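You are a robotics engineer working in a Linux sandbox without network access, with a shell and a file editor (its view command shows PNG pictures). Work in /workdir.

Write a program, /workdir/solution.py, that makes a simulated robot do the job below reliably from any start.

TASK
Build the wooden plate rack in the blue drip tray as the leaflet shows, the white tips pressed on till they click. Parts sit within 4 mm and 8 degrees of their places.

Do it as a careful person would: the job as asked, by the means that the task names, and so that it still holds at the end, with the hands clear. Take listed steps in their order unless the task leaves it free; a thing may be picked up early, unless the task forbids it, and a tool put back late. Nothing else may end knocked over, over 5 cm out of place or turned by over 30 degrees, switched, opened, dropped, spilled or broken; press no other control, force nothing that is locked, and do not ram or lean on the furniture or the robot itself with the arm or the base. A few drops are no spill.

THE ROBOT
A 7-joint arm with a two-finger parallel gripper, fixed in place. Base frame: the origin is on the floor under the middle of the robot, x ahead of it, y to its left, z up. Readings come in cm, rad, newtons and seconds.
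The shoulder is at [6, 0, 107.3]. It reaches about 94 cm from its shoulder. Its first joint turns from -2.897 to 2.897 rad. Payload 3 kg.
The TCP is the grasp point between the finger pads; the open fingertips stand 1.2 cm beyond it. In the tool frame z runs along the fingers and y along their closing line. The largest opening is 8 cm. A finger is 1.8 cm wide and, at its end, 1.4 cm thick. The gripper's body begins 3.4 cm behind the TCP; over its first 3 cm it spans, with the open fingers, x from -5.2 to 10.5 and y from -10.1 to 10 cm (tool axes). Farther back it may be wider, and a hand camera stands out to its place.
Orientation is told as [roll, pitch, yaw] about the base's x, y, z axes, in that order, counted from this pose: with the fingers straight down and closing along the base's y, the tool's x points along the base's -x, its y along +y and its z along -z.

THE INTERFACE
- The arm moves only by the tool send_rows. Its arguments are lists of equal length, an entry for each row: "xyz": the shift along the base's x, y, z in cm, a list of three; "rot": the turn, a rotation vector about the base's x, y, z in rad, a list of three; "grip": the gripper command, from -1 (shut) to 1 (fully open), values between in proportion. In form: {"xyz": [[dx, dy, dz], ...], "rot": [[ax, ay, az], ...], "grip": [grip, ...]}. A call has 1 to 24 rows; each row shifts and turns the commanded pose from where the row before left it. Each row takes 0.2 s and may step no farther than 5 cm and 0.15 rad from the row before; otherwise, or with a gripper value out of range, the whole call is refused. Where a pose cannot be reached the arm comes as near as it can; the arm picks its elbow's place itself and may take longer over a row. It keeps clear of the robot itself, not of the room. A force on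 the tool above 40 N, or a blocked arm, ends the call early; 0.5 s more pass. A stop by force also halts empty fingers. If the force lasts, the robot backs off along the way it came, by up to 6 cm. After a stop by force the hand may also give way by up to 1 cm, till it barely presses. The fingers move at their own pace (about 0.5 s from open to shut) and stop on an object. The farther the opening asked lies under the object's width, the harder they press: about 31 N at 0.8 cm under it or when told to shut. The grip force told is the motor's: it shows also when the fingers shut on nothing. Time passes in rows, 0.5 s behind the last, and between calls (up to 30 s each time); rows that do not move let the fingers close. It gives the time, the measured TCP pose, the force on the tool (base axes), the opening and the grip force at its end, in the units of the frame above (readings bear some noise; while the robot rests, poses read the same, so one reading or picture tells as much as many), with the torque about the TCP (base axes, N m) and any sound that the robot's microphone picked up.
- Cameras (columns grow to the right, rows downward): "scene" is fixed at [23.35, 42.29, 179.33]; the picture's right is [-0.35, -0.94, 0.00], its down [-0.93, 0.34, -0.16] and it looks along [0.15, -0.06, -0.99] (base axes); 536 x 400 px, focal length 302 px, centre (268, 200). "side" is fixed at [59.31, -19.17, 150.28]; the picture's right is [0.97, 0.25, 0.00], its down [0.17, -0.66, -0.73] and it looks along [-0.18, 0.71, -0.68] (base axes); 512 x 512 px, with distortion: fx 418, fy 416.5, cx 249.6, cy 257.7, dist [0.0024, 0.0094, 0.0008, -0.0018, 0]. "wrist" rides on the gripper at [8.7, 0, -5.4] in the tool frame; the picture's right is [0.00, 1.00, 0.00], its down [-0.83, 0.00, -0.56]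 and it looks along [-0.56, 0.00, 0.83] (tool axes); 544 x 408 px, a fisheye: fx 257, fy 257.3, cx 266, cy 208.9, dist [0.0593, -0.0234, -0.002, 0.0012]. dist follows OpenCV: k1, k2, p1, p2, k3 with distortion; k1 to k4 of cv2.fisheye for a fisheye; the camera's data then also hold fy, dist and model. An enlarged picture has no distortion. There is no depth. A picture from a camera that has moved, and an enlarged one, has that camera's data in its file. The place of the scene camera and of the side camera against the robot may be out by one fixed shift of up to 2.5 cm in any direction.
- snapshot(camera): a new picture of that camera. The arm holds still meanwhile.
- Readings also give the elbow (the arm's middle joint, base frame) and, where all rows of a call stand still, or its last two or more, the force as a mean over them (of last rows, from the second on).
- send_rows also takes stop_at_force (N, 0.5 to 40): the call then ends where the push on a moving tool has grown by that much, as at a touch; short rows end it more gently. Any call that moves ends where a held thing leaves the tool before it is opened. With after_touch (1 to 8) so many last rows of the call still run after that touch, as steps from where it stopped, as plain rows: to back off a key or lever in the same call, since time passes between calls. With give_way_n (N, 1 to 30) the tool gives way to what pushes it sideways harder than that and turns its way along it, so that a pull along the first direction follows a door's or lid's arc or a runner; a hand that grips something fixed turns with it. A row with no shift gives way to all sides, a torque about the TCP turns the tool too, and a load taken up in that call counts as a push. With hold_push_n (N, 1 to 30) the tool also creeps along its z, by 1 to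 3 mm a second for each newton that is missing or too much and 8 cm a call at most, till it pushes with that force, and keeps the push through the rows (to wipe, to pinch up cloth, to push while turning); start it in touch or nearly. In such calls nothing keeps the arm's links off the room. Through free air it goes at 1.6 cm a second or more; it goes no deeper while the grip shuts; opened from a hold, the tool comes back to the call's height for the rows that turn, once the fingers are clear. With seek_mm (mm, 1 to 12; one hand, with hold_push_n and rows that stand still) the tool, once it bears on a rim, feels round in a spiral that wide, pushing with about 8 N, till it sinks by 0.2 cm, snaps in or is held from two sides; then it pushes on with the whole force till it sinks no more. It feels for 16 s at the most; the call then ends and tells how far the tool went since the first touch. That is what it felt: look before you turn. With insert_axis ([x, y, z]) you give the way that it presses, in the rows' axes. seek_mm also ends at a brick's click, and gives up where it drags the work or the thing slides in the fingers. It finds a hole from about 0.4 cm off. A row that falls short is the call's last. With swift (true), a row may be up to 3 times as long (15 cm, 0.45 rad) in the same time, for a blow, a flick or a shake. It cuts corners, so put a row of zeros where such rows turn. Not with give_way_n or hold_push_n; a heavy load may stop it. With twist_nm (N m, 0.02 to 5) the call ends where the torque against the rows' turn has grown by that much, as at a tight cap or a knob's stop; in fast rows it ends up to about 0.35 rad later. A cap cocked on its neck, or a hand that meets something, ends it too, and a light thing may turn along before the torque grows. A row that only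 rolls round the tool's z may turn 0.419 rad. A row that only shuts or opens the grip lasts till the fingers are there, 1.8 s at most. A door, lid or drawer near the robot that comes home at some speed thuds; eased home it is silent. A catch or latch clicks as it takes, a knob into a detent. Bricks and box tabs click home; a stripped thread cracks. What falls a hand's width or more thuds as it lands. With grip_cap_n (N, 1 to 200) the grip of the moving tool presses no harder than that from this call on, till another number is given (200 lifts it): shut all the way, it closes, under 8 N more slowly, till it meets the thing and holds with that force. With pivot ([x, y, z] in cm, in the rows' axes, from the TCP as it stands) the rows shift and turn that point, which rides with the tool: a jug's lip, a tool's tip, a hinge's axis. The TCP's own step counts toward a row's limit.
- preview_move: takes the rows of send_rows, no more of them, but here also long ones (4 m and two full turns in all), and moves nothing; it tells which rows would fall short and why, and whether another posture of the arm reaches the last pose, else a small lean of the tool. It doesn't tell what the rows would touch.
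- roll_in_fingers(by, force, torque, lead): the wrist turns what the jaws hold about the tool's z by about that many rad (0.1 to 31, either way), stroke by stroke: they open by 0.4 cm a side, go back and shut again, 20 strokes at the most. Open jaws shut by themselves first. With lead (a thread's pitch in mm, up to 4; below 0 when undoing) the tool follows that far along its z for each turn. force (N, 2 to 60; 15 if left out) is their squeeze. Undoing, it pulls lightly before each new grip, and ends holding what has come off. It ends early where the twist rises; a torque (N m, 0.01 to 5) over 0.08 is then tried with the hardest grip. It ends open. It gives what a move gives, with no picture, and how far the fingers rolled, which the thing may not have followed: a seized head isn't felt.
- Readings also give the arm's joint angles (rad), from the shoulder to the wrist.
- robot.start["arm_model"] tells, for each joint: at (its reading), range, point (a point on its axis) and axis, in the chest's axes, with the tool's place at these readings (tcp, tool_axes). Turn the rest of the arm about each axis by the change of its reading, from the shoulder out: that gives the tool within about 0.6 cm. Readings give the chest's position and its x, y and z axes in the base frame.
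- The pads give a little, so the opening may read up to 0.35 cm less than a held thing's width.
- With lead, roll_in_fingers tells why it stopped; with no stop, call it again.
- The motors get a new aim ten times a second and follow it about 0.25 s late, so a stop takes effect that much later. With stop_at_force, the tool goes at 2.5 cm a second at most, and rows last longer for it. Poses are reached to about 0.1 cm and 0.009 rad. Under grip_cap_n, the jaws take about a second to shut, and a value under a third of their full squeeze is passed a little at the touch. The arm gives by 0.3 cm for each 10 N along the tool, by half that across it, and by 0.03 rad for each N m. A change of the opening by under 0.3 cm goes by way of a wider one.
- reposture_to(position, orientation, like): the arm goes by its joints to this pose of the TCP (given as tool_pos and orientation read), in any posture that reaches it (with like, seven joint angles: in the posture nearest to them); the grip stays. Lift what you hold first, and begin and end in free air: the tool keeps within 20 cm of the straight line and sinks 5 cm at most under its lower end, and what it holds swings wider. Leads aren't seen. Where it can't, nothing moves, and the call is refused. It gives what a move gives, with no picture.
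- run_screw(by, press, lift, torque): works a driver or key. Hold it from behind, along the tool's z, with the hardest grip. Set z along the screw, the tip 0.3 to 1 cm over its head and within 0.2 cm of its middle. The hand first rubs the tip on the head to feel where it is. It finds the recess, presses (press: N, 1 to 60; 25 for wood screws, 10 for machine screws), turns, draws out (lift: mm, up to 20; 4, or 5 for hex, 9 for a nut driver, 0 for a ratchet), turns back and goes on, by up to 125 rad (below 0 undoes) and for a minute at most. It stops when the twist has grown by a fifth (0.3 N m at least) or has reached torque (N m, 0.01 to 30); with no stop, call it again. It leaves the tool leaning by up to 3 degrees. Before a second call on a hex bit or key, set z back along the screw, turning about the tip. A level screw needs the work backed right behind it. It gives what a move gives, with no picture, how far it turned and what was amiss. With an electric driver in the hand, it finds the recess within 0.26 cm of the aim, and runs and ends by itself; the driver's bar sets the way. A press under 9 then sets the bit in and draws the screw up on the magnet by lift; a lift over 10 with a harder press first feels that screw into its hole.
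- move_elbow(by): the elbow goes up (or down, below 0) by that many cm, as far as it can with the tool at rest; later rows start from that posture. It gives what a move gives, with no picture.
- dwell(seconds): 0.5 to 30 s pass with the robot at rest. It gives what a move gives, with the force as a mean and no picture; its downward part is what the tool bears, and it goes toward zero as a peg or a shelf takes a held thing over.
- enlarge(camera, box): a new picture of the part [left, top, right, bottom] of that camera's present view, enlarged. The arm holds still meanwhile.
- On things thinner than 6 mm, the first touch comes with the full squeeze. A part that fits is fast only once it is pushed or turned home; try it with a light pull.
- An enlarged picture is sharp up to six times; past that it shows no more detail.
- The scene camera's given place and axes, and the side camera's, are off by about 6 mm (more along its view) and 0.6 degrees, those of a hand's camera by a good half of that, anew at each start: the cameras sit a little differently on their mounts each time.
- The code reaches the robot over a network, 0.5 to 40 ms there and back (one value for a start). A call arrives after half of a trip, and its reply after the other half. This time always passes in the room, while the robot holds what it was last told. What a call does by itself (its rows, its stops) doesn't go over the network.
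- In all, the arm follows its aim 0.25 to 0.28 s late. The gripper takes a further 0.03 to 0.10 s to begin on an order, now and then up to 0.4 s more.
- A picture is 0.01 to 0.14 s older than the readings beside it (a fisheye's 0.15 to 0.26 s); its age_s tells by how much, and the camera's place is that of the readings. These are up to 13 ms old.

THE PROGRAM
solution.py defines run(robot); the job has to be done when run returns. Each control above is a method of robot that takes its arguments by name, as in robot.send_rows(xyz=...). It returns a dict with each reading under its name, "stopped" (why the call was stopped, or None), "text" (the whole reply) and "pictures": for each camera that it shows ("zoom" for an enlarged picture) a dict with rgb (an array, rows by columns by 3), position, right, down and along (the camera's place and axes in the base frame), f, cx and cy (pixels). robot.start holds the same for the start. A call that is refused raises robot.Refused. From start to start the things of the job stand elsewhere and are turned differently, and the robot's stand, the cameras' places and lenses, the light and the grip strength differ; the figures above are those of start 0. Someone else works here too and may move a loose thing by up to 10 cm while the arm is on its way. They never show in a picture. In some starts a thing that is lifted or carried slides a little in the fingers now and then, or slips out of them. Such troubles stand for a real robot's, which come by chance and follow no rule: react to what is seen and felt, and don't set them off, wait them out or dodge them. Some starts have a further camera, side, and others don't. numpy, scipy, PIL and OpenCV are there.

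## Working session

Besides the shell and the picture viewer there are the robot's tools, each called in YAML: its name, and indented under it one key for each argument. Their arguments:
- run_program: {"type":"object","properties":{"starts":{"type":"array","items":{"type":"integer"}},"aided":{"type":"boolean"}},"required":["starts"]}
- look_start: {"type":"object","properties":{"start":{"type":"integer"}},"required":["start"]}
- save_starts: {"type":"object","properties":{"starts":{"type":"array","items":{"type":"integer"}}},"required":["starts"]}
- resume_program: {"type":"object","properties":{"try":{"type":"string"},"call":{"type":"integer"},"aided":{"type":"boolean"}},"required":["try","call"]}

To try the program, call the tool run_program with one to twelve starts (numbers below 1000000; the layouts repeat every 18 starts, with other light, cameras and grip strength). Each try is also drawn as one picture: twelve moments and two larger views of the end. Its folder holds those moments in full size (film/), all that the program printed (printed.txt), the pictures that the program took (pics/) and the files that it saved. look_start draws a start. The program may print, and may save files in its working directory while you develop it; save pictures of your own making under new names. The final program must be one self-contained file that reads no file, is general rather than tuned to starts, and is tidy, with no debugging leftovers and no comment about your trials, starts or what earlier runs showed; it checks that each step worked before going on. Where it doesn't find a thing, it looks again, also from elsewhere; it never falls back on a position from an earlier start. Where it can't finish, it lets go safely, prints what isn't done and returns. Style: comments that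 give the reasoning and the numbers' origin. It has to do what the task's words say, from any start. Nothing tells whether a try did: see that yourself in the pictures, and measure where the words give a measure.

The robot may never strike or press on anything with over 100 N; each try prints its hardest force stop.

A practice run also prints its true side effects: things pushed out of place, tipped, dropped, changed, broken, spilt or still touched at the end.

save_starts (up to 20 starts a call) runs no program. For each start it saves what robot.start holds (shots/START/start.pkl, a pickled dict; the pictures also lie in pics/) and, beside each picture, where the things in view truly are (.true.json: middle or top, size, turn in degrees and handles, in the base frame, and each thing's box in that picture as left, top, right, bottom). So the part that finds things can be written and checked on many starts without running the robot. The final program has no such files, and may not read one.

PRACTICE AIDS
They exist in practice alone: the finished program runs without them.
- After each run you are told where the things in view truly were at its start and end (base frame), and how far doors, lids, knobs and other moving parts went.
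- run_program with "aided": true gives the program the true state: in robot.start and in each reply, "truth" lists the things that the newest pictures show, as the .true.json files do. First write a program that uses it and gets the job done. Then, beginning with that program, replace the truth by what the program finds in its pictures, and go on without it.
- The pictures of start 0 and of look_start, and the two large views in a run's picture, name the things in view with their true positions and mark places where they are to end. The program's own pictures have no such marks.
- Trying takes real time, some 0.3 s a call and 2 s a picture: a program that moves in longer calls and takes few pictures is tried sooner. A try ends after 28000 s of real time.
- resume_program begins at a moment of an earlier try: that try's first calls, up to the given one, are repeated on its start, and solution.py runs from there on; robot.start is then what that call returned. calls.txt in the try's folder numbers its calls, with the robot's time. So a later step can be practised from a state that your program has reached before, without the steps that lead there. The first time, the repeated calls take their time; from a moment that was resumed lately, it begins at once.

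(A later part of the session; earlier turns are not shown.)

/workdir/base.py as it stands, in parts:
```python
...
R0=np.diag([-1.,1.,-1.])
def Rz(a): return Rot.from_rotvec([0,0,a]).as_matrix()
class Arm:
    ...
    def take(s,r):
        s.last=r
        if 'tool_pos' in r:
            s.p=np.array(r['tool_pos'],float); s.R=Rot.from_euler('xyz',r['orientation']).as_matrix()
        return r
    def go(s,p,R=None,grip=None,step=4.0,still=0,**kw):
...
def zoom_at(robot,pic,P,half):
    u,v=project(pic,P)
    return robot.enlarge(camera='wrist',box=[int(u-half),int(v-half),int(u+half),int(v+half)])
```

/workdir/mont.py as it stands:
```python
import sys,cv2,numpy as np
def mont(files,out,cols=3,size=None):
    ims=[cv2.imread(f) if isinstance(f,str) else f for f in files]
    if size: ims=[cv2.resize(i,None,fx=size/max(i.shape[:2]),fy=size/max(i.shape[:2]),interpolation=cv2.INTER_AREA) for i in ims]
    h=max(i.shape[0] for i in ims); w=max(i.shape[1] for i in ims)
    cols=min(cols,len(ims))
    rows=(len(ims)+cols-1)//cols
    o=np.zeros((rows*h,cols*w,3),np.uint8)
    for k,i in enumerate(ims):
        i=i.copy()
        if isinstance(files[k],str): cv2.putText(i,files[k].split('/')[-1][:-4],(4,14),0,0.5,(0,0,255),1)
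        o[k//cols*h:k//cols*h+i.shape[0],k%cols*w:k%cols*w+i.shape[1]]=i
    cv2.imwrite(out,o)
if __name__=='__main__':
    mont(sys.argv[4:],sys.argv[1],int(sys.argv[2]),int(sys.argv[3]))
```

View /workdir/pics/m.png

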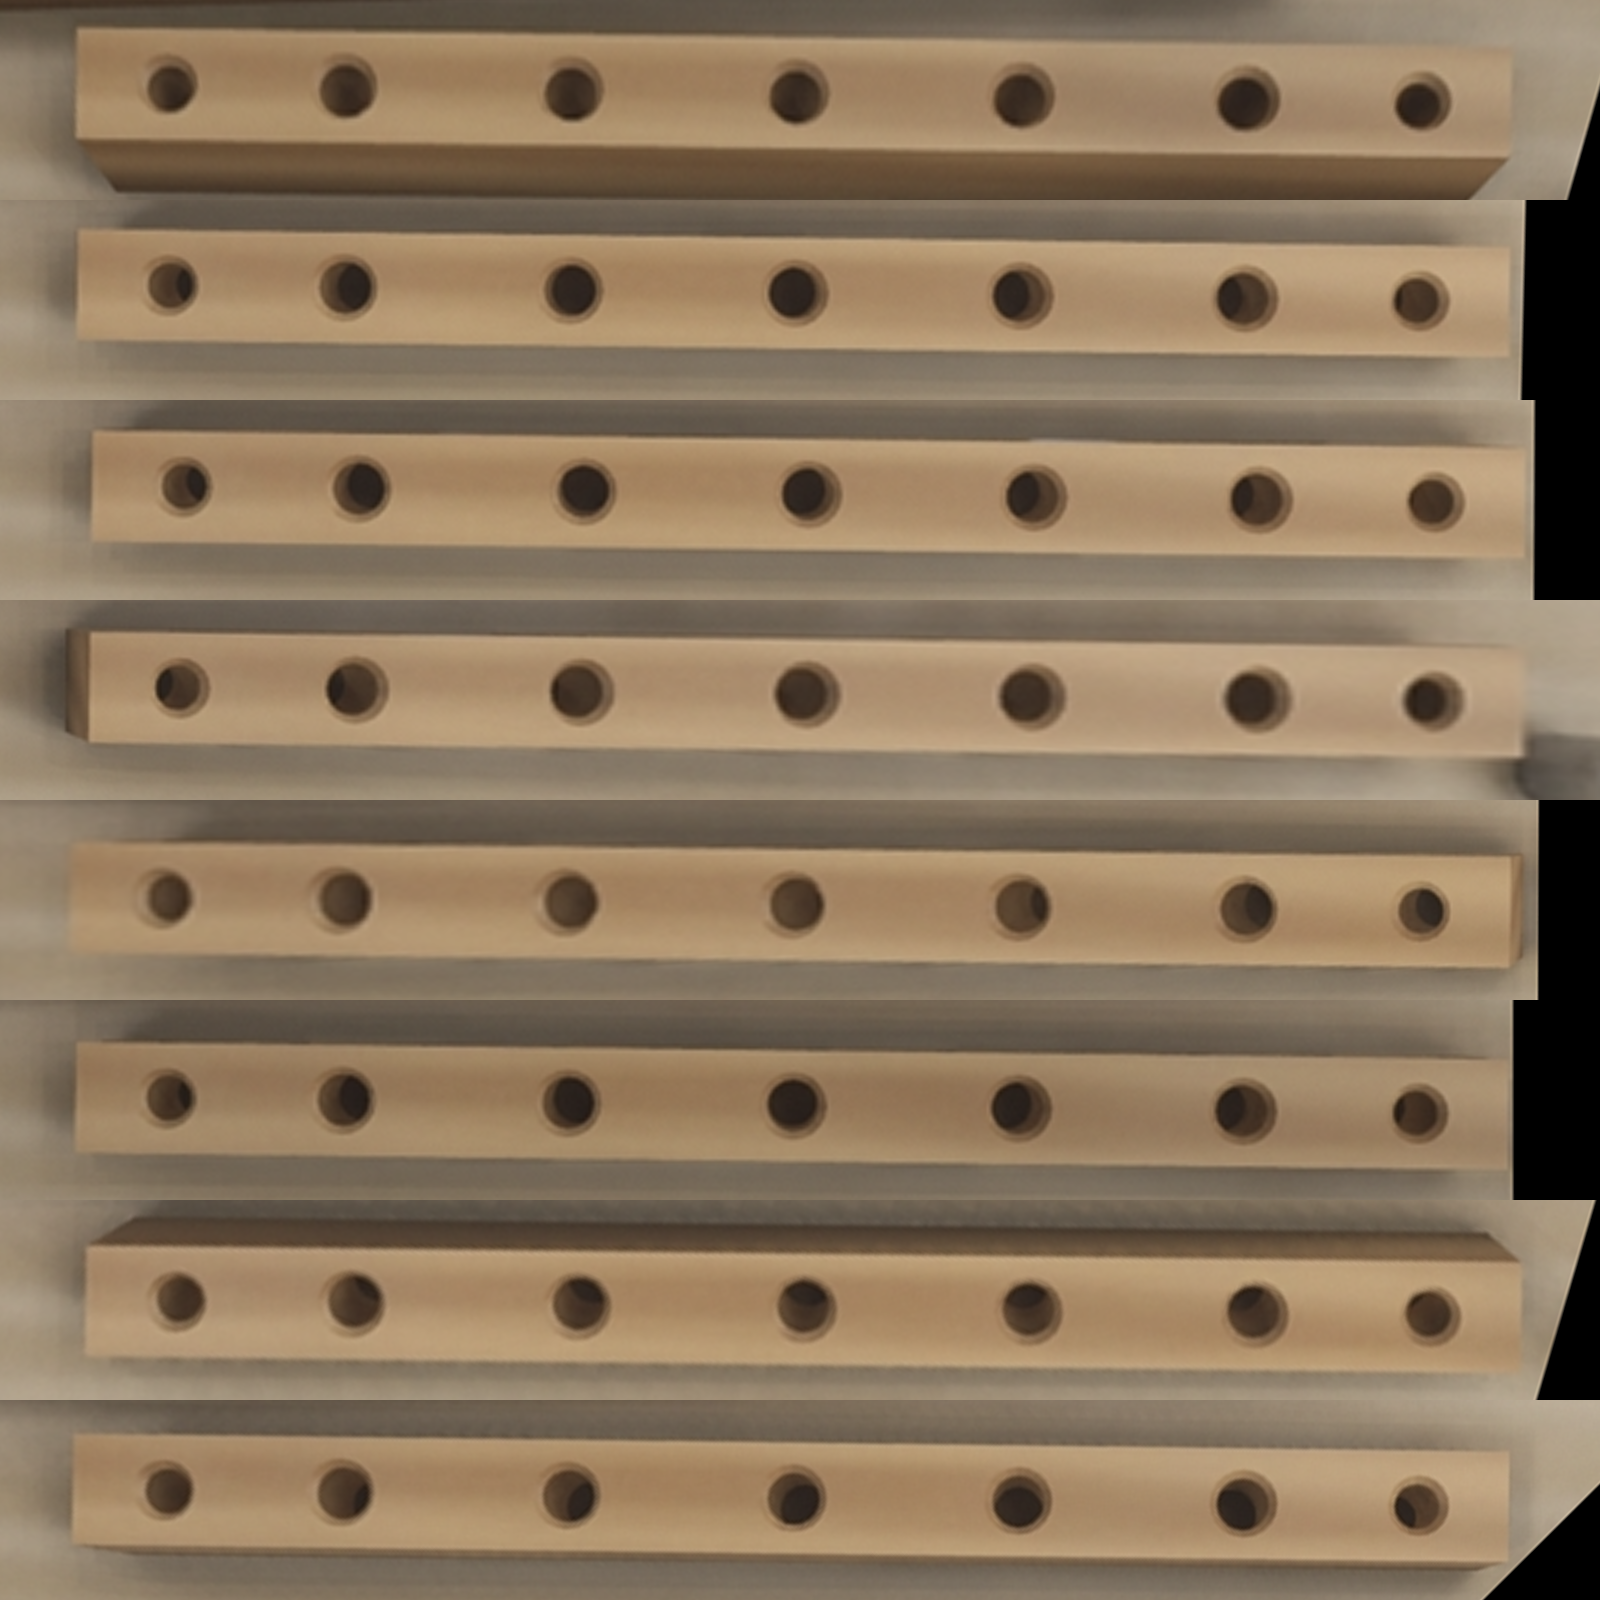

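```bash
cd /workdir; cat > ba0.py <<'E'
import pickle,cv2,numpy as np
from scipy.optimize import least_squares
from scipy.spatial.transform import Rotation as Rot
from scipy.ndimage import map_coordinates
L=pickle.load(open('runs/005_start0/log.pkl','rb'))
class V:
    def __init__(s,r,p):
        s.p=p; s.C=np.stack([p['right'],p['down'],p['along']],1); u,_,vt=np.linalg.svd(s.C); s.C=u@vt
        s.o=p['position']; s.f=cv2.GaussianBlur(np.log(p['rgb'].astype(np.float32)+12),(0,0),0.8); s.r=r
    def proj(s,P,m):
        C=s.C@Rot.from_rotvec(m[3:6]).as_matrix(); o=s.o+s.C@m[:3]
        q=(P-o)@C; p=s.p; f=p['f']*(1+m[6])
        return np.stack([p['cx']+f*q[...,0]/q[...,2],p['cy']+f*q[...,1]/q[...,2]],-1)
def line(a,b,n):
    a,b=np.array(a,float),np.array(b,float); t=(np.arange(n)+.5)/n
    return a+t[:,None]*(b-a),np.tile((b-a)/np.linalg.norm(b-a),(n,1))
def circle(c,r,n):
    t=np.arange(n)*2*np.pi/n; e=np.stack([np.cos(t),np.sin(t),0*t],1)
    return np.array(c)+r*e,np.stack([-e[:,1],e[:,0],0*t],1)
def cat(l): return np.vstack([a for a,b in l]),np.vstack([b for a,b in l])
def place(PT,x):
    R=Rot.from_rotvec([0,0,x[3]]).as_matrix(); return PT[0]@R.T+x[:3],PT[1]@R.T
def search(v,m,P,T,reach):
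    uv=v.proj(P,m); t=v.proj(P+0.01*T,m)-uv; t/=np.linalg.norm(t,axis=1,keepdims=True); n=np.stack([-t[:,1],t[:,0]],1)
    s=np.arange(-reach-1,reach+1.01,0.5)
    q=(uv[:,None]+s[None,:,None]*n[:,None]).astype(np.float32)
    I=cv2.remap(v.f,q[...,0],q[...,1],cv2.INTER_CUBIC)
    g=np.linalg.norm(I[:,2:]-I[:,:-2],axis=2); s=s[1:-1]
    k=g[:,1:-1].argmax(1)+1; i=np.arange(len(k)); a,b,c=g[i,k-1],g[i,k],g[i,k+1]
    ok=(b>=a)&(b>=c)&(b>0.03)&(q.min((1,2))>2)&(q.max((1,2))<541)
    d=s[k]+0.25*(a-c)/np.minimum(a-2*b+c,-1e-6)
    return uv+d[:,None]*n,n,ok
if __name__=='__main__':
  Z=[V(r,p) for r,p in L if 'model' not in p]
  def rail(d):
    l,w,r1,r2,ch,h1,h2,h3=d
    return cat([line([-l,-w,0],[l,-w,0],40),line([l,w,0],[-l,w,0],40),line([l,-w,0],[l,w,0],8),line([-l,w,0],[-l,-w,0],8)]+[circle([x,0,-ch],r1,16) for x in(-h2,-h1,0,h1,h2)]+[circle([x,0,-ch],r2,16) for x in(-h3,h3)])
  x=np.r_[np.zeros(7),40.3,42.9,76,np.radians(-45.5),41,48.5,76,np.radians(-43),14.3,1.1,.53,.47,.12,4.5,9,12.5]
  def model(x): return cat([place(rail(x[15:]),x[7:11]),place(rail(x[15:]),x[11:15])])
  for reach in (8,6,4,3,2,2):
    P,T=model(x); obs=[search(v,x[:7],P,T,reach) for v in Z[:8]]
    def res(x):
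        P,T=model(x)
        return np.concatenate([((v.proj(P,x[:7])-q)*n).sum(1)[ok] for v,(q,n,ok) in zip(Z,obs)]+[(x[15:]-x0[15:])*(1000 if reach>4 else .1),[x[6]*1e2]])
    x0=x.copy(); r=least_squares(res,x,loss='cauchy',f_scale=reach/6,x_scale='jac'); x=r.x
    print(reach,np.median(abs(r.fun)).round(3),x[:7].round(4),x[7:15].round(3),x[15:].round(3))
  np.save('m0.npy',x[:7])
  # per view shift
  for v,(q,n,ok) in zip(Z,obs):
    def res(y):
        xx=x.copy(); xx[7:10]+=y; xx[11:14]+=y; P,T=model(xx); return ((v.proj(P,x[:7])-q)*n).sum(1)[ok]
    r=least_squares(res,np.zeros(3),loss='cauchy',f_scale=.3); print(r.x.round(3),np.median(abs(r.fun)).round(3))
E
python3 ba0.py
```

```text
8 0.244 [-0.0657 -0.118   0.0626  0.0008 -0.0012 -0.0064  0.0013] [40.328 42.908 75.94  -0.791 41.031 48.426 75.945 -0.749] [14.3    1.107  0.496  0.427  0.121  4.5    9.    12.5  ]
6 0.2 [-0.0479 -0.1077  0.0626  0.0012 -0.0017 -0.0052  0.0014] [40.323 42.91  75.938 -0.792 41.033 48.426 75.942 -0.75 ] [14.301  1.108  0.51   0.444  0.121  4.5    9.    12.499]
4 0.185 [-0.0507 -0.1054  0.1001  0.0013 -0.0017 -0.0052  0.0023] [40.324 42.916 75.955 -0.792 41.031 48.422 75.958 -0.75 ] [14.273  1.106  0.509  0.443  0.154  4.493  8.982 12.473]
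3 0.176 [-0.0553 -0.1084  0.1164  0.0012 -0.0015 -0.0056  0.0023] [40.325 42.917 75.954 -0.792 41.029 48.421 75.957 -0.749] [14.266  1.106  0.508  0.442  0.155  4.491  8.978 12.467]
2 0.168 [-0.06   -0.1107  0.1387  0.0011 -0.0014 -0.006   0.0028] [40.326 42.92  75.953 -0.792 41.028 48.419 75.955 -0.749] [14.25   1.105  0.507  0.442  0.158  4.486  8.969 12.454]
2 0.165 [-0.0608 -0.1113  0.1411  0.0011 -0.0014 -0.0061  0.0027] [40.326 42.92  75.953 -0.792 41.027 48.419 75.955 -0.749] [14.25   1.105  0.507  0.442  0.158  4.486  8.969 12.455]
[ 0.01  -0.011 -0.005] 0.1
[-0.011 -0.001 -0.011] 0.093
[ 0.011 -0.004  0.001] 0.076
[-0.007  0.003 -0.029] 0.103
[0.    0.019 0.036] 0.108
[-0.015 -0.007 -0.011] 0.081
[ 0.012 -0.007  0.011] 0.079
[0.016 0.008 0.002] 0.128
```

```bash
cd /workdir; cat > g1.py <<'E'
from ba0 import *
from mont import mont
m=np.load('m0.npy')
Z=[V(r,p) for r,p in L if 'model' not in p]
def ortho(v,c,yaw,zz,w,h,s,off=(0,0),grid=True):
    X,Y=np.meshgrid((np.arange(int(w*s))-w*s/2)/s+off[0],-(np.arange(int(h*s))-h*s/2)/s+off[1])
    ca,sa=np.cos(yaw),np.sin(yaw)
    P=np.stack([c[0]+ca*X-sa*Y,c[1]+sa*X+ca*Y,0*X+zz],-1)
    uv=v.proj(P,m).astype(np.float32)
    o=cv2.remap(v.p['rgb'][:,:,::-1],uv[...,0],uv[...,1],cv2.INTER_CUBIC)
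    o=cv2.convertScaleAbs(o,alpha=1.4)
    for gx in range(int(np.ceil(X.min())),int(X.max())+1):
        for gy in range(int(np.ceil(Y.min())),int(Y.max())+1):
            cv2.circle(o,(int((gx-off[0])*s+w*s/2),int(-(gy-off[1])*s+h*s/2)),2 if gx%5==0 and gy%5==0 else 1,(0,0,255),-1)
    return o
if __name__=='__main__':
  o=[ortho(Z[i],(51.6,58.1),np.radians(-45),74.9,34,23,24) for i in (8,2,5,9)]
  mont(o,'pics/m.png',2)
E
python3 g1.py
```

```text
(no output)
```

View /workdir/pics/m.png

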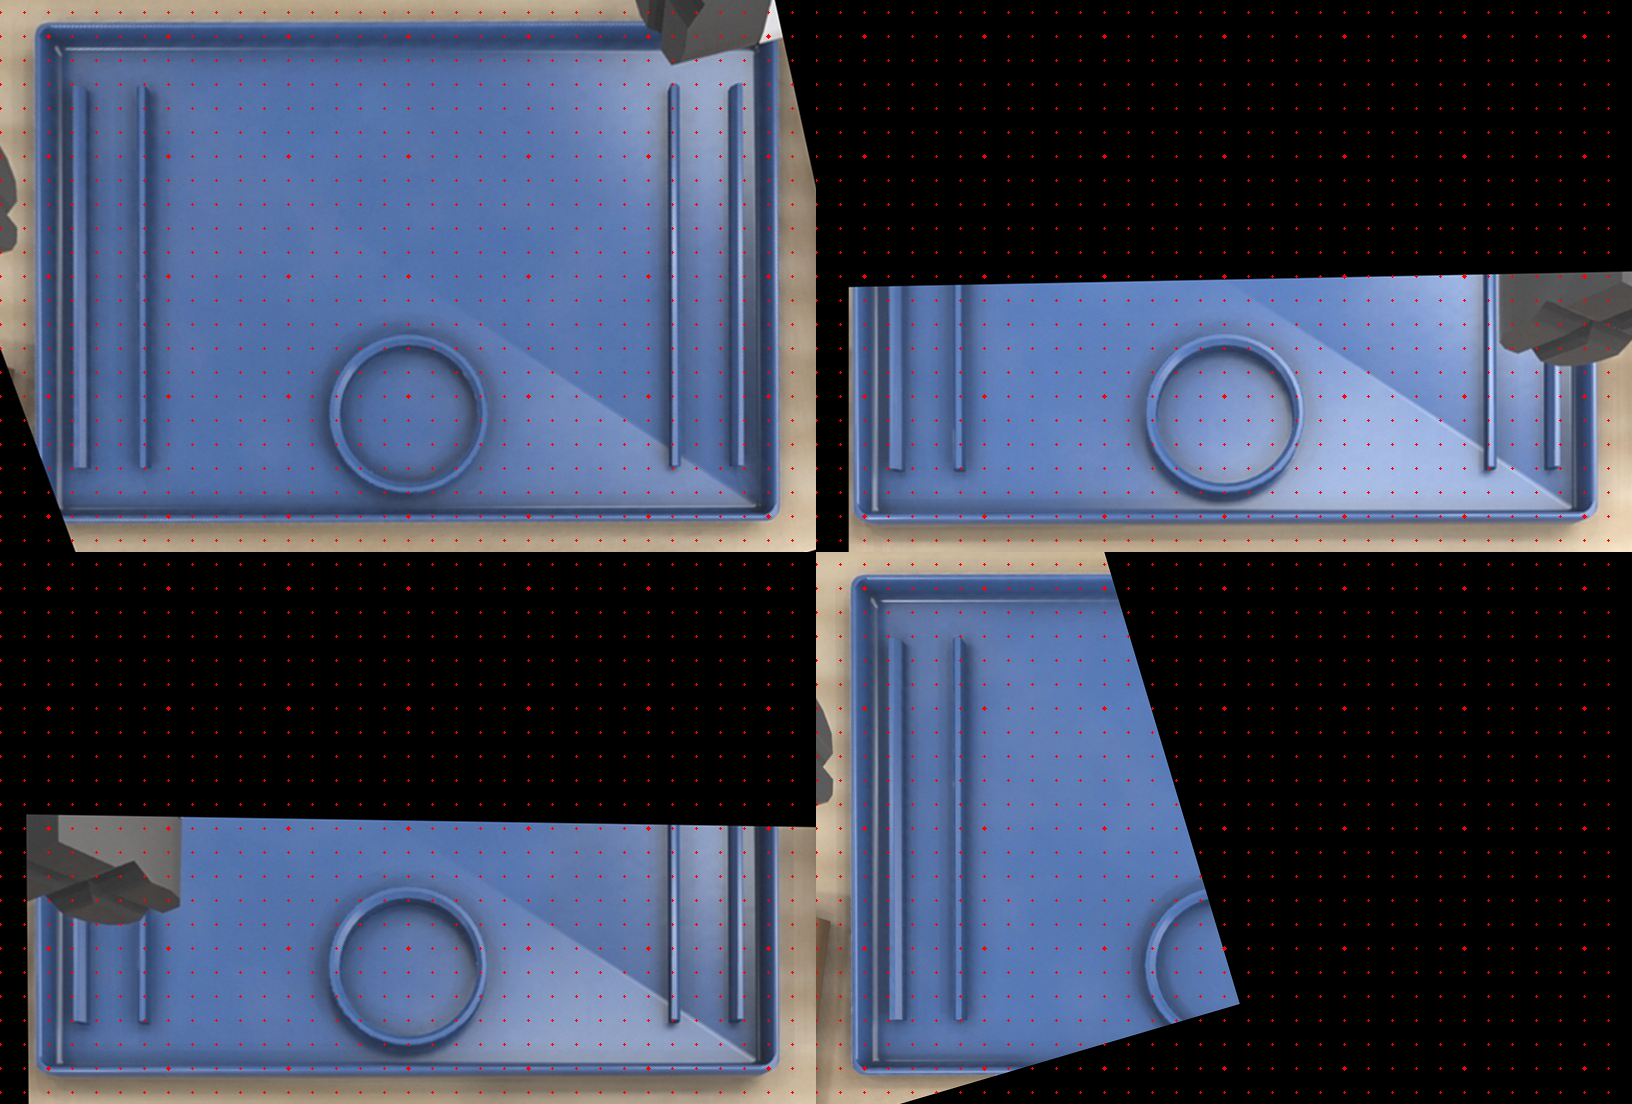

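```bash
cd /workdir; cat > t1.py <<'E'
import pickle
def run(robot):
    a=Arm(robot); log=[]
    c=np.array([54.2,56.4,74]); Y=Rz(np.radians(-51))
    def tp(x,y,z): return c+Y@np.array([x,y,z])
    def shot(boxes):
        r=a.take(robot.dwell(seconds=0.5))
        pic=robot.snapshot(camera='wrist')['pictures']['wrist']
        log.append((dict((k,v) for k,v in r.items() if k!='pictures'),pic))
        for P,h in boxes:
            z=zoom_at(robot,pic,P,h)['pictures']['zoom']; log.append((log[-1][0],z))
    def pose(yaw,pitch=0): return Rz(np.radians(yaw))@Rot.from_rotvec([0,pitch,0]).as_matrix()
    for yaw,pitch in((39,0),(-51,0.4),(129,0.4),(200,0.2)):
        a.go(tp(0,-16,26),pose(yaw,pitch)); shot([(tp(0,-18,2),115)])
    for x in (-12,12):
        a.go(tp(x,0,30),pose(39,-0.2)); shot([(tp(0,25,12),140)])
    # tip and cup
    for P,h in((tp(22,-3,1),45),(tp(38,-12,5),70)):
      for yaw,pitch in((39,0),(129,0.1),(-40,0.2)):
        R=pose(yaw,pitch); T=R@R0
        p=P-24*(T@np.array([-.56,0,.83]))-T@np.array([8.7,0,-5.4])
        a.go([a.p[0],a.p[1],100]); a.go([p[0],p[1],100],R); a.go(p,R); shot([(P,h)])
    pickle.dump(log,open('log.pkl','wb'))
    a.go([a.p[0],a.p[1],100])
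    R=pose(39)
    a.go(tp(3.07,-5.7,20),R,grip=-0.5); a.go(tp(3.07,-5.7,4),R); a.go(tp(3.07,-5.7,4),R)
    r=a.go(tp(3.07,-5.7,0.9),R,step=0.1,stop_at_force=3); print(r['text'])
    r=a.go(a.p+[0,0,0.3],R); print(r['text'])
    r=a.go(a.p,R,grip=-1,still=4); print(r['text'])
    shot([(a.p,60)])
    for k in range(3):
        r=a.go(a.p+Y@[2,-1,0],R,step=0.3); print(r['text'])
    shot([(a.p,60)])
    r=a.go(a.p,R,grip=-0.5,still=3); a.go(a.p+[0,0,15])
E
cat base.py t1.py > solution.py
```

```text
(no output)
```

run_program:
  starts: [10]

```text
start 10: the program crashed; ended at 3 s after 4 calls; force stops 0; side effects: none; picture: runs/007_start10/film.png
truly, at the start (base frame, cm): blue drip tray middle [54.2, 56.4, 74.8], turned -51.0 degrees; rack foot middle [41.2, 73.2, 76.0], turned 146.0 degrees; rack rail middle [38.0, 38.8, 75.0], turned -42.0 degrees; pale dowel middle [21.8, 70.0, 78.8], turned -45.0 degrees; pale dowel middle [25.3, 66.4, 78.8], turned -45.0 degrees; pale dowel middle [25.4, 73.5, 78.8], turned -45.0 degrees; pale dowel middle [28.9, 69.9, 78.8], turned -45.0 degrees; pale dowel middle [28.9, 77.0, 78.8], turned -45.0 degrees; dark peg middle [32.4, 73.4, 80.5], turned -45.0 degrees; rack foot middle [83.9, 41.7, 76.0], turned 37.0 degrees; rack rail middle [40.7, 45.1, 75.0], turned -48.0 degrees; pale dowel middle [57.2, 20.9, 78.8], turned -50.0 degrees; pale dowel middle [60.4, 17.1, 78.8], turned -50.0 degrees; pale dowel middle [61.1, 24.1, 78.8], turned -50.0 degrees; pale dowel middle [64.3, 20.3, 78.8], turned -50.0 degrees; pale dowel middle [64.9, 27.3, 78.8], turned -50.0 degrees
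truly, at the end (base frame, cm): blue drip tray middle [54.2, 56.4, 74.8], turned -51.0 degrees; rack foot middle [41.2, 73.2, 76.0], turned 146.0 degrees; rack rail middle [38.0, 38.8, 75.0], turned -42.0 degrees; pale dowel middle [21.8, 70.0, 78.8], turned -45.0 degrees; pale dowel middle [25.3, 66.4, 78.8], turned -45.0 degrees; pale dowel middle [25.4, 73.5, 78.8], turned -45.0 degrees; pale dowel middle [28.9, 69.9, 78.8], turned -45.0 degrees; pale dowel middle [28.9, 77.0, 78.8], turned -45.0 degrees; dark peg middle [32.4, 73.4, 80.5], turned -45.0 degrees; rack foot middle [83.9, 41.7, 76.0], turned 37.0 degrees; rack rail middle [40.7, 45.1, 75.0], turned -48.0 degrees; pale dowel middle [57.2, 20.9, 78.8], turned -50.0 degrees; pale dowel middle [60.4, 17.1, 78.8], turned -50.0 degrees; pale dowel middle [61.1, 24.1, 78.8], turned -50.0 degrees; pale dowel middle [64.3, 20.3, 78.8], turned -50.0 degrees; pale dowel middle [64.9, 27.3, 78.8], turned -50.0 degrees
Traceback (most recent call last):
  File "solution.py", line 50, in run
    a.go(tp(0,-16,26),pose(yaw,pitch)); shot([(tp(0,-18,2),115)])
                                        ~~~~^^^^^^^^^^^^^^^^^^^^^
  File "solution.py", line 47, in shot
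    z=zoom_at(robot,pic,P,h)['pictures']['zoom']; log.append((log[-1][0],z))
      ~~~~~~~^^^^^^^^^^^^^^^
  File "solution.py", line 36, in zoom_at
    return robot.enlarge(camera='wrist',box=[int(u-half),int(v-half),int(u+half),int(v+half)])
           ~~~~~~~~~~~~~^^^^^^^^^^^^^^^^^^^^^^^^^^^^^^^^^^^^^^^^^^^^^^^^^^^^^^^^^^^^^^^^^^^^^^
Refused: -3 is not a number from 0 to 408
```

```bash
cd /workdir; python3 - <<'E'
s=open('base.py').read()
s=s.replace("box=[int(u-half),int(v-half),int(u+half),int(v+half)])","box=[int(np.clip(u-half,0,534)),int(np.clip(v-half,0,398)),int(np.clip(u+half,10,544)),int(np.clip(v+half,10,408))])")
open('base.py','w').write(s)
s=open('t1.py').read()
s=s.replace("((39,0),(-51,0.4),(129,0.4),(200,0.2))","((-51,0.4),(39,0),(129,0.4),(200,0.2),(90,0.2))").replace("((39,0),(129,0.1),(-40,0.2))","((39,0),(129,0.1),(-30,0.2))")
open('t1.py','w').write(s)
E
cat base.py t1.py > solution.py
```

```text
(no output)
```

run_program:
  starts: [10]

```text
start 10: the program ran to its end; ended at 90 s after 82 calls; force stops 0; side effects: none; picture: runs/008_start10/film.png
truly, at the start (base frame, cm): blue drip tray middle [54.2, 56.4, 74.8], turned -51.0 degrees; rack foot middle [41.2, 73.2, 76.0], turned 146.0 degrees; rack rail middle [38.0, 38.8, 75.0], turned -42.0 degrees; pale dowel middle [21.8, 70.0, 78.8], turned -45.0 degrees; pale dowel middle [25.3, 66.4, 78.8], turned -45.0 degrees; pale dowel middle [25.4, 73.5, 78.8], turned -45.0 degrees; pale dowel middle [28.9, 69.9, 78.8], turned -45.0 degrees; pale dowel middle [28.9, 77.0, 78.8], turned -45.0 degrees; dark peg middle [32.4, 73.4, 80.5], turned -45.0 degrees; rack foot middle [83.9, 41.7, 76.0], turned 37.0 degrees; rack rail middle [40.7, 45.1, 75.0],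 turned -48.0 degrees; pale dowel middle [57.2, 20.9, 78.8], turned -50.0 degrees; pale dowel middle [60.4, 17.1, 78.8], turned -50.0 degrees; pale dowel middle [61.1, 24.1, 78.8], turned -50.0 degrees; pale dowel middle [64.3, 20.3, 78.8], turned -50.0 degrees; pale dowel middle [64.9, 27.3, 78.8], turned -50.0 degrees
truly, at the end (base frame, cm): blue drip tray middle [55.6, 50.3, 74.8], turned -53.0 degrees; rack foot middle [41.2, 73.2, 76.0], turned 146.0 degrees; rack rail middle [38.0, 38.8, 75.0], turned -42.0 degrees; pale dowel middle [21.8, 70.0, 78.8], turned -45.0 degrees; pale dowel middle [25.3, 66.4, 78.8], turned -45.0 degrees; pale dowel middle [25.4, 73.5, 78.8], turned -45.0 degrees; pale dowel middle [28.9, 69.9, 78.8], turned -45.0 degrees; pale dowel middle [28.9, 77.0, 78.8], turned -45.0 degrees; dark peg middle [32.4, 73.4, 80.5], turned -45.0 degrees; rack foot middle [83.9, 41.7, 76.0], turned 37.0 degrees; rack rail middle [40.7, 45.1, 75.0], turned -48.0 degrees; pale dowel middle [57.2, 20.9, 78.8], turned -50.0 degrees; pale dowel middle [60.4, 17.1, 78.8], turned -50.0 degrees; pale dowel middle [61.1, 24.1, 78.8], turned -50.0 degrees; pale dowel middle [64.3, 20.3, 78.8], turned -50.0 degrees; pale dowel middle [64.9, 27.3, 78.8], turned -50.0 degrees
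8, 23.59, 121.72]
joints allow a turn about the tool's z of: [2.443, -4.189]
chest position: [0.01, 0.02, 107.29]
chest axes: [[1.0, 0.0, 0.0], [0.0, 1.0, 0.0], [0.0, 0.0, 1.0]]
stopped in row 24: the force on the tool changed by as much as was asked; the commanded pose now lies on the row's line, as far along as the tool got
clock: 76.2
tool_pos: [51.62, 50.64, 75.98]
orientation: [-0.003, 0.0, 0.681]
contact_force: [0.3, -0.1, -0.8]
torque: [0.03, 0.0, 0.0]
width: 2.03
grasp_force: 0.1
joint angles: [0.967, 0.86, -0.143, 1.623, 0.171, 0.672, 0.058]
elbow: [23.42, 23.4, 121.74]
joints allow a turn about the tool's z of: [2.443, -4.189]
chest position: [0.01, 0.02, 107.29]
chest axes: [[1.0, 0.0, 0.0], [0.0, 1.0, 0.0], [0.0, 0.0, 1.0]]
clock: 77.8
tool_pos: [51.73, 50.59, 75.95]
orientation: [0.003, -0.003, 0.691]
contact_force: [1.5, -1.9, 0.1]
mean force: [2.01, -1.97, 0.18]
torque: [-0.04, 0.01, 0.36]
width: 0.55
grasp_force: 36.0
joint angles: [0.958, 0.859, -0.136, 1.627, 0.173, 0.663, 0.042]
elbow: [23.92, 23.23, 121.6]
joints allow a turn about the tool's z of: [2.443, -4.189]
chest position: [0.01, 0.02, 107.29]
chest axes: [[1.0, 0.0, 0.0], [0.0, 1.0, 0.0001], [0.0, -0.0001, 1.0]]
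clock: 81.2
tool_pos: [51.86, 48.8, 75.98]
orientation: [0.002, 0.0, 0.683]
contact_force: [-3.8, 4.6, 1.0]
torque: [0.06, 0.06, 0.38]
width: 0.53
grasp_force: 36.1
joint angles: [0.942, 0.829, -0.138, 1.682, 0.175, 0.641, 0.026]
elbow: [23.97, 22.72, 122.42]
joints allow a turn about the tool's z of: [2.443, -4.189]
chest position: [0.01, 0.03, 107.29]
chest axes: [[1.0, 0.0, 0.0], [0.0, 1.0, -0.0001], [0.0, 0.0001, 1.0]]
clock: 83.3
tool_pos: [52.41, 46.59, 76.02]
orientation: [0.003, -0.003, 0.677]
contact_force: [-2.0, 4.0, 0.0]
torque: [0.08, 0.06, 0.24]
width: 0.53
grasp_force: 36.0
joint angles: [0.916, 0.799, -0.136, 1.742, 0.178, 0.607, -0.002]
elbow: [24.03, 21.72, 123.62]
joints allow a turn about the tool's z of: [2.443, -4.189]
chest position: [0.01, 0.03, 107.29]
chest axes: [[1.0, 0.0, 0.0], [0.0, 1.0, -0.0001], [0.0, 0.0001, 1.0]]
clock: 85.4
tool_pos: [52.92, 44.52, 76.01]
orientation: [0.003, -0.001, 0.679]
contact_force: [-4.5, 3.1, 2.4]
torque: [0.19, -0.05, 0.2]
width: 0.53
grasp_force: 36.5
joint angles: [0.892, 0.775, -0.136, 1.789, 0.176, 0.586, -0.033]
elbow: [24.33, 21.22, 123.96]
joints allow a turn about the tool's z of: [2.443, -4.189]
chest position: [-0.0, 0.02, 107.29]
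chest axes: [[1.0, 0.0, 0.0001], [0.0, 1.0, 0.0], [-0.0001, 0.0, 1.0]]
```

```bash
cd /workdir; grep -A3 "stopped in" runs/008_start10/printed.txt; head -8 runs/008_start10/printed.txt; python3 mont.py pics/m.png 4 420 runs/008_start10/pics/0*zoom.png
```

```text
stopped in row 24: the force on the tool changed by as much as was asked; the commanded pose now lies on the row's line, as far along as the tool got
clock: 76.2
tool_pos: [51.62, 50.64, 75.98]
orientation: [-0.003, 0.0, 0.681]
clock: 75.5
tool_pos: [51.6, 50.61, 75.61]
orientation: [-0.002, 0.002, 0.681]
contact_force: [-0.2, 0.2, 0.9]
torque: [-0.02, -0.01, 0.0]
width: 2.03
grasp_force: 0.0
joint angles: [0.965, 0.867, -0.141, 1.621, 0.173, 0.667, 0.056]
```

View /workdir/pics/m.png

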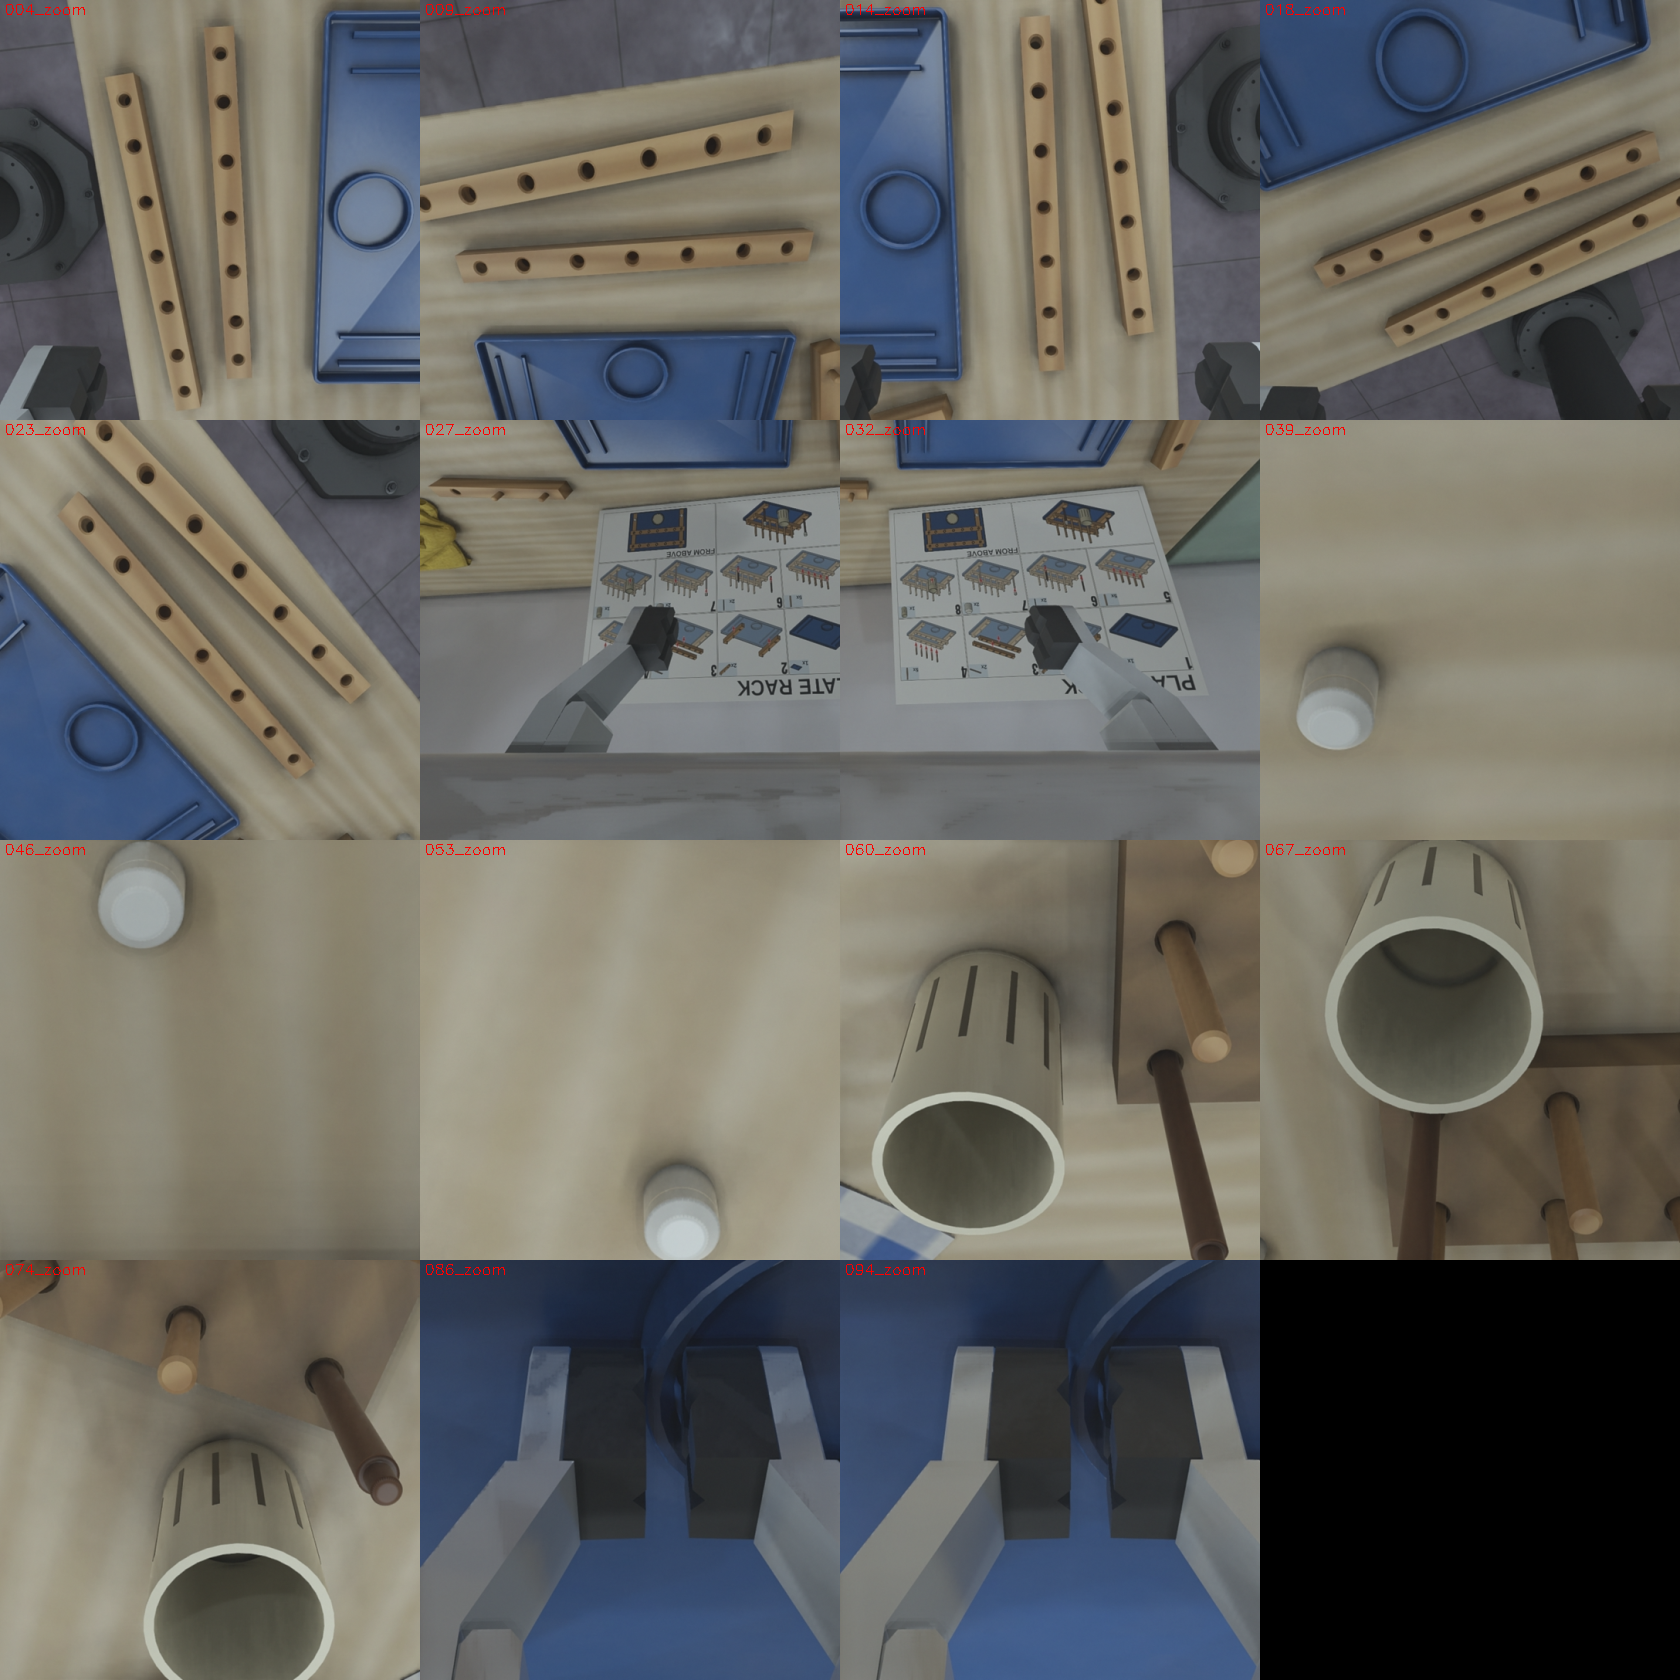

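```bash
cd /workdir; cat > g2.py <<'E'
import ba0
from ba0 import *
from mont import mont
def rail(d=(14.3,1.1,.51,.445,.13,4.5,9,12.5)):
    l,w,r1,r2,ch,h1,h2,h3=d
    return cat([line([-l,-w,0],[l,-w,0],40),line([l,w,0],[-l,w,0],40),line([l,-w,0],[l,w,0],8),line([-l,w,0],[-l,-w,0],8)]+[circle([x,0,-ch],r1,16) for x in(-h2,-h1,0,h1,h2)]+[circle([x,0,-ch],r2,16) for x in(-h3,h3)])
def calib(Z,rails,shift=0.0):
    for v in Z: v.p=dict(v.p,cx=v.p['cx']-shift,cy=v.p['cy']-shift)
    x=np.r_[np.zeros(7),rails]
    def model(x): return cat([place(rail(),x[7:11]),place(rail(),x[11:15])])
    for reach in (10,8,6,4,3,2,2):
        P,T=model(x); obs=[search(v,x[:7],P,T,reach) for v in Z]
        def res(x):
            P,T=model(x)
            return np.concatenate([((v.proj(P,x[:7])-q)*n).sum(1)[ok] for v,(q,n,ok) in zip(Z,obs)]+[[x[6]*1e5]])
        r=least_squares(res,x,loss='cauchy',f_scale=reach/6,x_scale='jac'); x=r.x
    print(shift,np.median(abs(r.fun)).round(3),x[:6].round(4),x[7:15].round(3))
    return x
L10=pickle.load(open('runs/008_start10/log.pkl','rb'))
if __name__=='__main__':
  for sh in (-.5,0,0.5,1):
    calib([V(r,p) for r,p in L if 'model' not in p][:8],[40.3,42.9,76,np.radians(-45.5),41,48.5,76,np.radians(-43)],sh)
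    calib([V(r,p) for r,p in L10 if 'model' not in p][:5],[38,38.8,76,np.radians(-42),40.7,45.1,76,np.radians(-48)],sh)
E
python3 g2.py
```

```text
-0.5 0.196 [-0.0478 -0.0942  0.1149  0.0008 -0.0009 -0.0058] [40.322 42.911 75.933 -0.792 41.03  48.428 75.937 -0.749]
-0.5 0.122 [-0.4212  0.0082  0.2148  0.0007 -0.0019  0.0046] [38.107 38.786 75.927 -0.733 40.783 45.088 75.932 -0.839]
0 0.186 [-0.0548 -0.1054  0.1153  0.0013 -0.0016 -0.0056] [40.323 42.911 75.937 -0.792 41.031 48.428 75.94  -0.749]
0 0.124 [-0.4502 -0.0158  0.2186  0.0009 -0.002   0.0047] [38.106 38.786 75.927 -0.733 40.783 45.089 75.935 -0.839]
0.5 0.188 [-0.0604 -0.1181  0.1153  0.0018 -0.0023 -0.0053] [40.322 42.91  75.94  -0.792 41.032 48.427 75.943 -0.75 ]
0.5 0.124 [-0.4761 -0.0416  0.2227  0.0011 -0.0021  0.0048] [38.107 38.786 75.926 -0.733 40.783 45.09  75.936 -0.839]
1 0.185 [-0.0656 -0.1323  0.1139  0.0023 -0.0031 -0.005 ] [40.322 42.91  75.944 -0.793 41.033 48.427 75.947 -0.75 ]
1 0.129 [-0.5054 -0.0663  0.2259  0.0013 -0.0022  0.0049] [38.107 38.786 75.927 -0.733 40.782 45.091 75.939 -0.839]
```

```bash
cd /workdir; cat > g3.py <<'E'
from g2 import *
Z=[V(r,p) for r,p in L10 if 'model' not in p]
x=calib(Z[:5],[38,38.8,76,np.radians(-42),40.7,45.1,76,np.radians(-48)],0); m=x[:7]; z0=x[9]-2
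def ray(v,u,w,m):
    C=v.C@Rot.from_rotvec(m[3:6]).as_matrix(); o=v.o+v.C@m[:3]
    d=C@np.array([(u-v.p['cx'])/v.p['f'],(w-v.p['cy'])/v.p['f'],1]); return o,d/np.linalg.norm(d)
def tri(obs,m,s=544/420):
    A=np.zeros((3,3));b=np.zeros(3)
    for v,u,w in obs:
        o,d=ray(v,u*s,w*s,m); M=np.eye(3)-np.outer(d,d); A+=M;b+=M@o
    return np.linalg.solve(A,b)
def onz(v,u,w,z,m,s=544/420):
    o,d=ray(v,u*s,w*s,m); return o+d*(z-o[2])/d[2]
def fitc(Zs,m,fn,x,reaches=(8,5,3,2,2)):
    x=np.array(x,float)
    for reach in reaches:
        obs=[search(v,m,*fn(x,v),reach) for v in Zs]; x0=x.copy()
        r=least_squares(lambda x:np.concatenate([((v.proj(fn(x,v)[0],m)-q)*n).sum(1)[ok] for v,(q,n,ok) in zip(Zs,obs)]+[(x-x0)*.1]),x,loss='cauchy',f_scale=reach/6); x=r.x
    return x
def draw(v,m,P):
    im=np.ascontiguousarray(v.p['rgb'][:,:,::-1]).copy()
    for u,w in v.proj(P,m): cv2.circle(im,(int(round(u*16)),int(round(w*16))),12,(0,0,255),-1,cv2.LINE_AA,4)
    return im
def arc(v,c,r,near,n=24,span=1.4):
    a=np.arctan2(*(v.o-c)[1::-1])+(0 if near else np.pi); t=a+np.linspace(-span,span,n); e=np.stack([np.cos(t),np.sin(t),0*t],1)
    return np.array(c)+r*e,np.stack([-e[:,1],e[:,0],0*t],1)
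def sides(v,c,r,z0,z1,n=12):
    d=(v.o-c)[:2]; a=np.arctan2(d[1],d[0]); h=np.arccos(r/np.linalg.norm(d)) if np.linalg.norm(d)>r else 0
    return cat([line([c[0]+r*np.cos(a+s*h),c[1]+r*np.sin(a+s*h),z0],[c[0]+r*np.cos(a+s*h),c[1]+r*np.sin(a+s*h),z1],n) for s in(1,-1)])
if __name__=='__main__':
  print('leaflet corners')
  A=tri([(Z[5],600-420,508-420),(Z[6],890-840,509-420)],m); print(A, onz(Z[6],890-840,509-420,z0,m), onz(Z[6],1143-840,487-420,z0,m))
  B=tri([(Z[5],581-420,703-420),(Z[6],896-840,703-420)],m); print(B,B-A)
  c=tri([(Z[10],968-840,1163-840),(Z[11],1434-1260,1015-840),(Z[12],238,1626-1260)],m); print('cup',c-[0,0,z0])
  def cup(x,v): return cat([circle(x[:3],x[3],40),circle(x[:3],x[4],40),arc(v,np.r_[x[:2],x[5]],x[6],True),sides(v,x[:3],x[7],z0+1,z0+6)])
  x=fitc(Z[10:13],m,cup,np.r_[c,2.7,2.4,z0,2.5,2.7]); print('cup',x[:2],x[2]-z0,x[3:5],x[5]-z0,x[6:])
  ims=[draw(v,m,cup(x,v)[0]) for v in Z[10:13]]
  c=tri([(Z[7],1336-1260,723-420),(Z[8],141,910-840),(Z[9],681-420,1237-840)],m); print('tip',c-[0,0,z0])
  def tip(x,v): return cat([circle(x[:3],x[3],30),arc(v,np.r_[x[:2],x[4]],x[5],False),arc(v,np.r_[x[:2],x[6]],x[5],True),sides(v,x[:3],x[5],z0+.2,z0+1.3)])
  x=fitc(Z[7:10],m,tip,np.r_[c,.5,c[2]-.3,.85,z0]); print('tip',x[:2],x[2]-z0,x[3],x[4]-z0,x[5],x[6]-z0)
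  ims+=[draw(v,m,tip(x,v)[0]) for v in Z[7:10]]
  mont(ims,'pics/m.png',3)
  print('peg',tri([(Z[10],1211-840,1251-840),(Z[12],386,1492-1260)],m)-[0,0,z0], tri([(Z[10],1166-840,1064-840),(Z[12],324,1375-1260)],m)-[0,0,z0])
  print('dowel',tri([(Z[10],1212-840,1048-840),(Z[11],1586-1260,1221-840),(Z[12],177,1376-1260)],m)-[0,0,z0])
E
python3 g3.py
```

```text
0 0.124 [-0.4502 -0.0158  0.2186  0.0009 -0.002   0.0047] [38.106 38.786 75.927 -0.733 40.783 45.089 75.935 -0.839]
leaflet corners
[79.57890528 54.8261642  74.57217736] [80.18918151 55.18311631 73.9270437 ] [50.09549925 85.43336779 73.9270437 ]
[ 91.11192621  65.93144682 100.30733076] [11.53302094 11.10528263 25.73515341]
cup [71.82419476 17.86676439  8.63345115]
cup [71.76118516 17.90508113] 8.877438653067443 [2.79658868 2.48674751] -0.2822316238626428 [2.57795464 2.81075768]
tip [69.22687442 35.92085918  1.72006335]
tip [69.20001154 35.94114446] 1.816270469238674 0.4999343178239088 1.6002125447813569 0.8030265138103194 0.12465676879335774
peg [68.37691168 23.52196584 11.47248323] [68.137241   23.51311114  2.6757737 ]
dowel [64.34385998 20.26230518  9.07945909]
```

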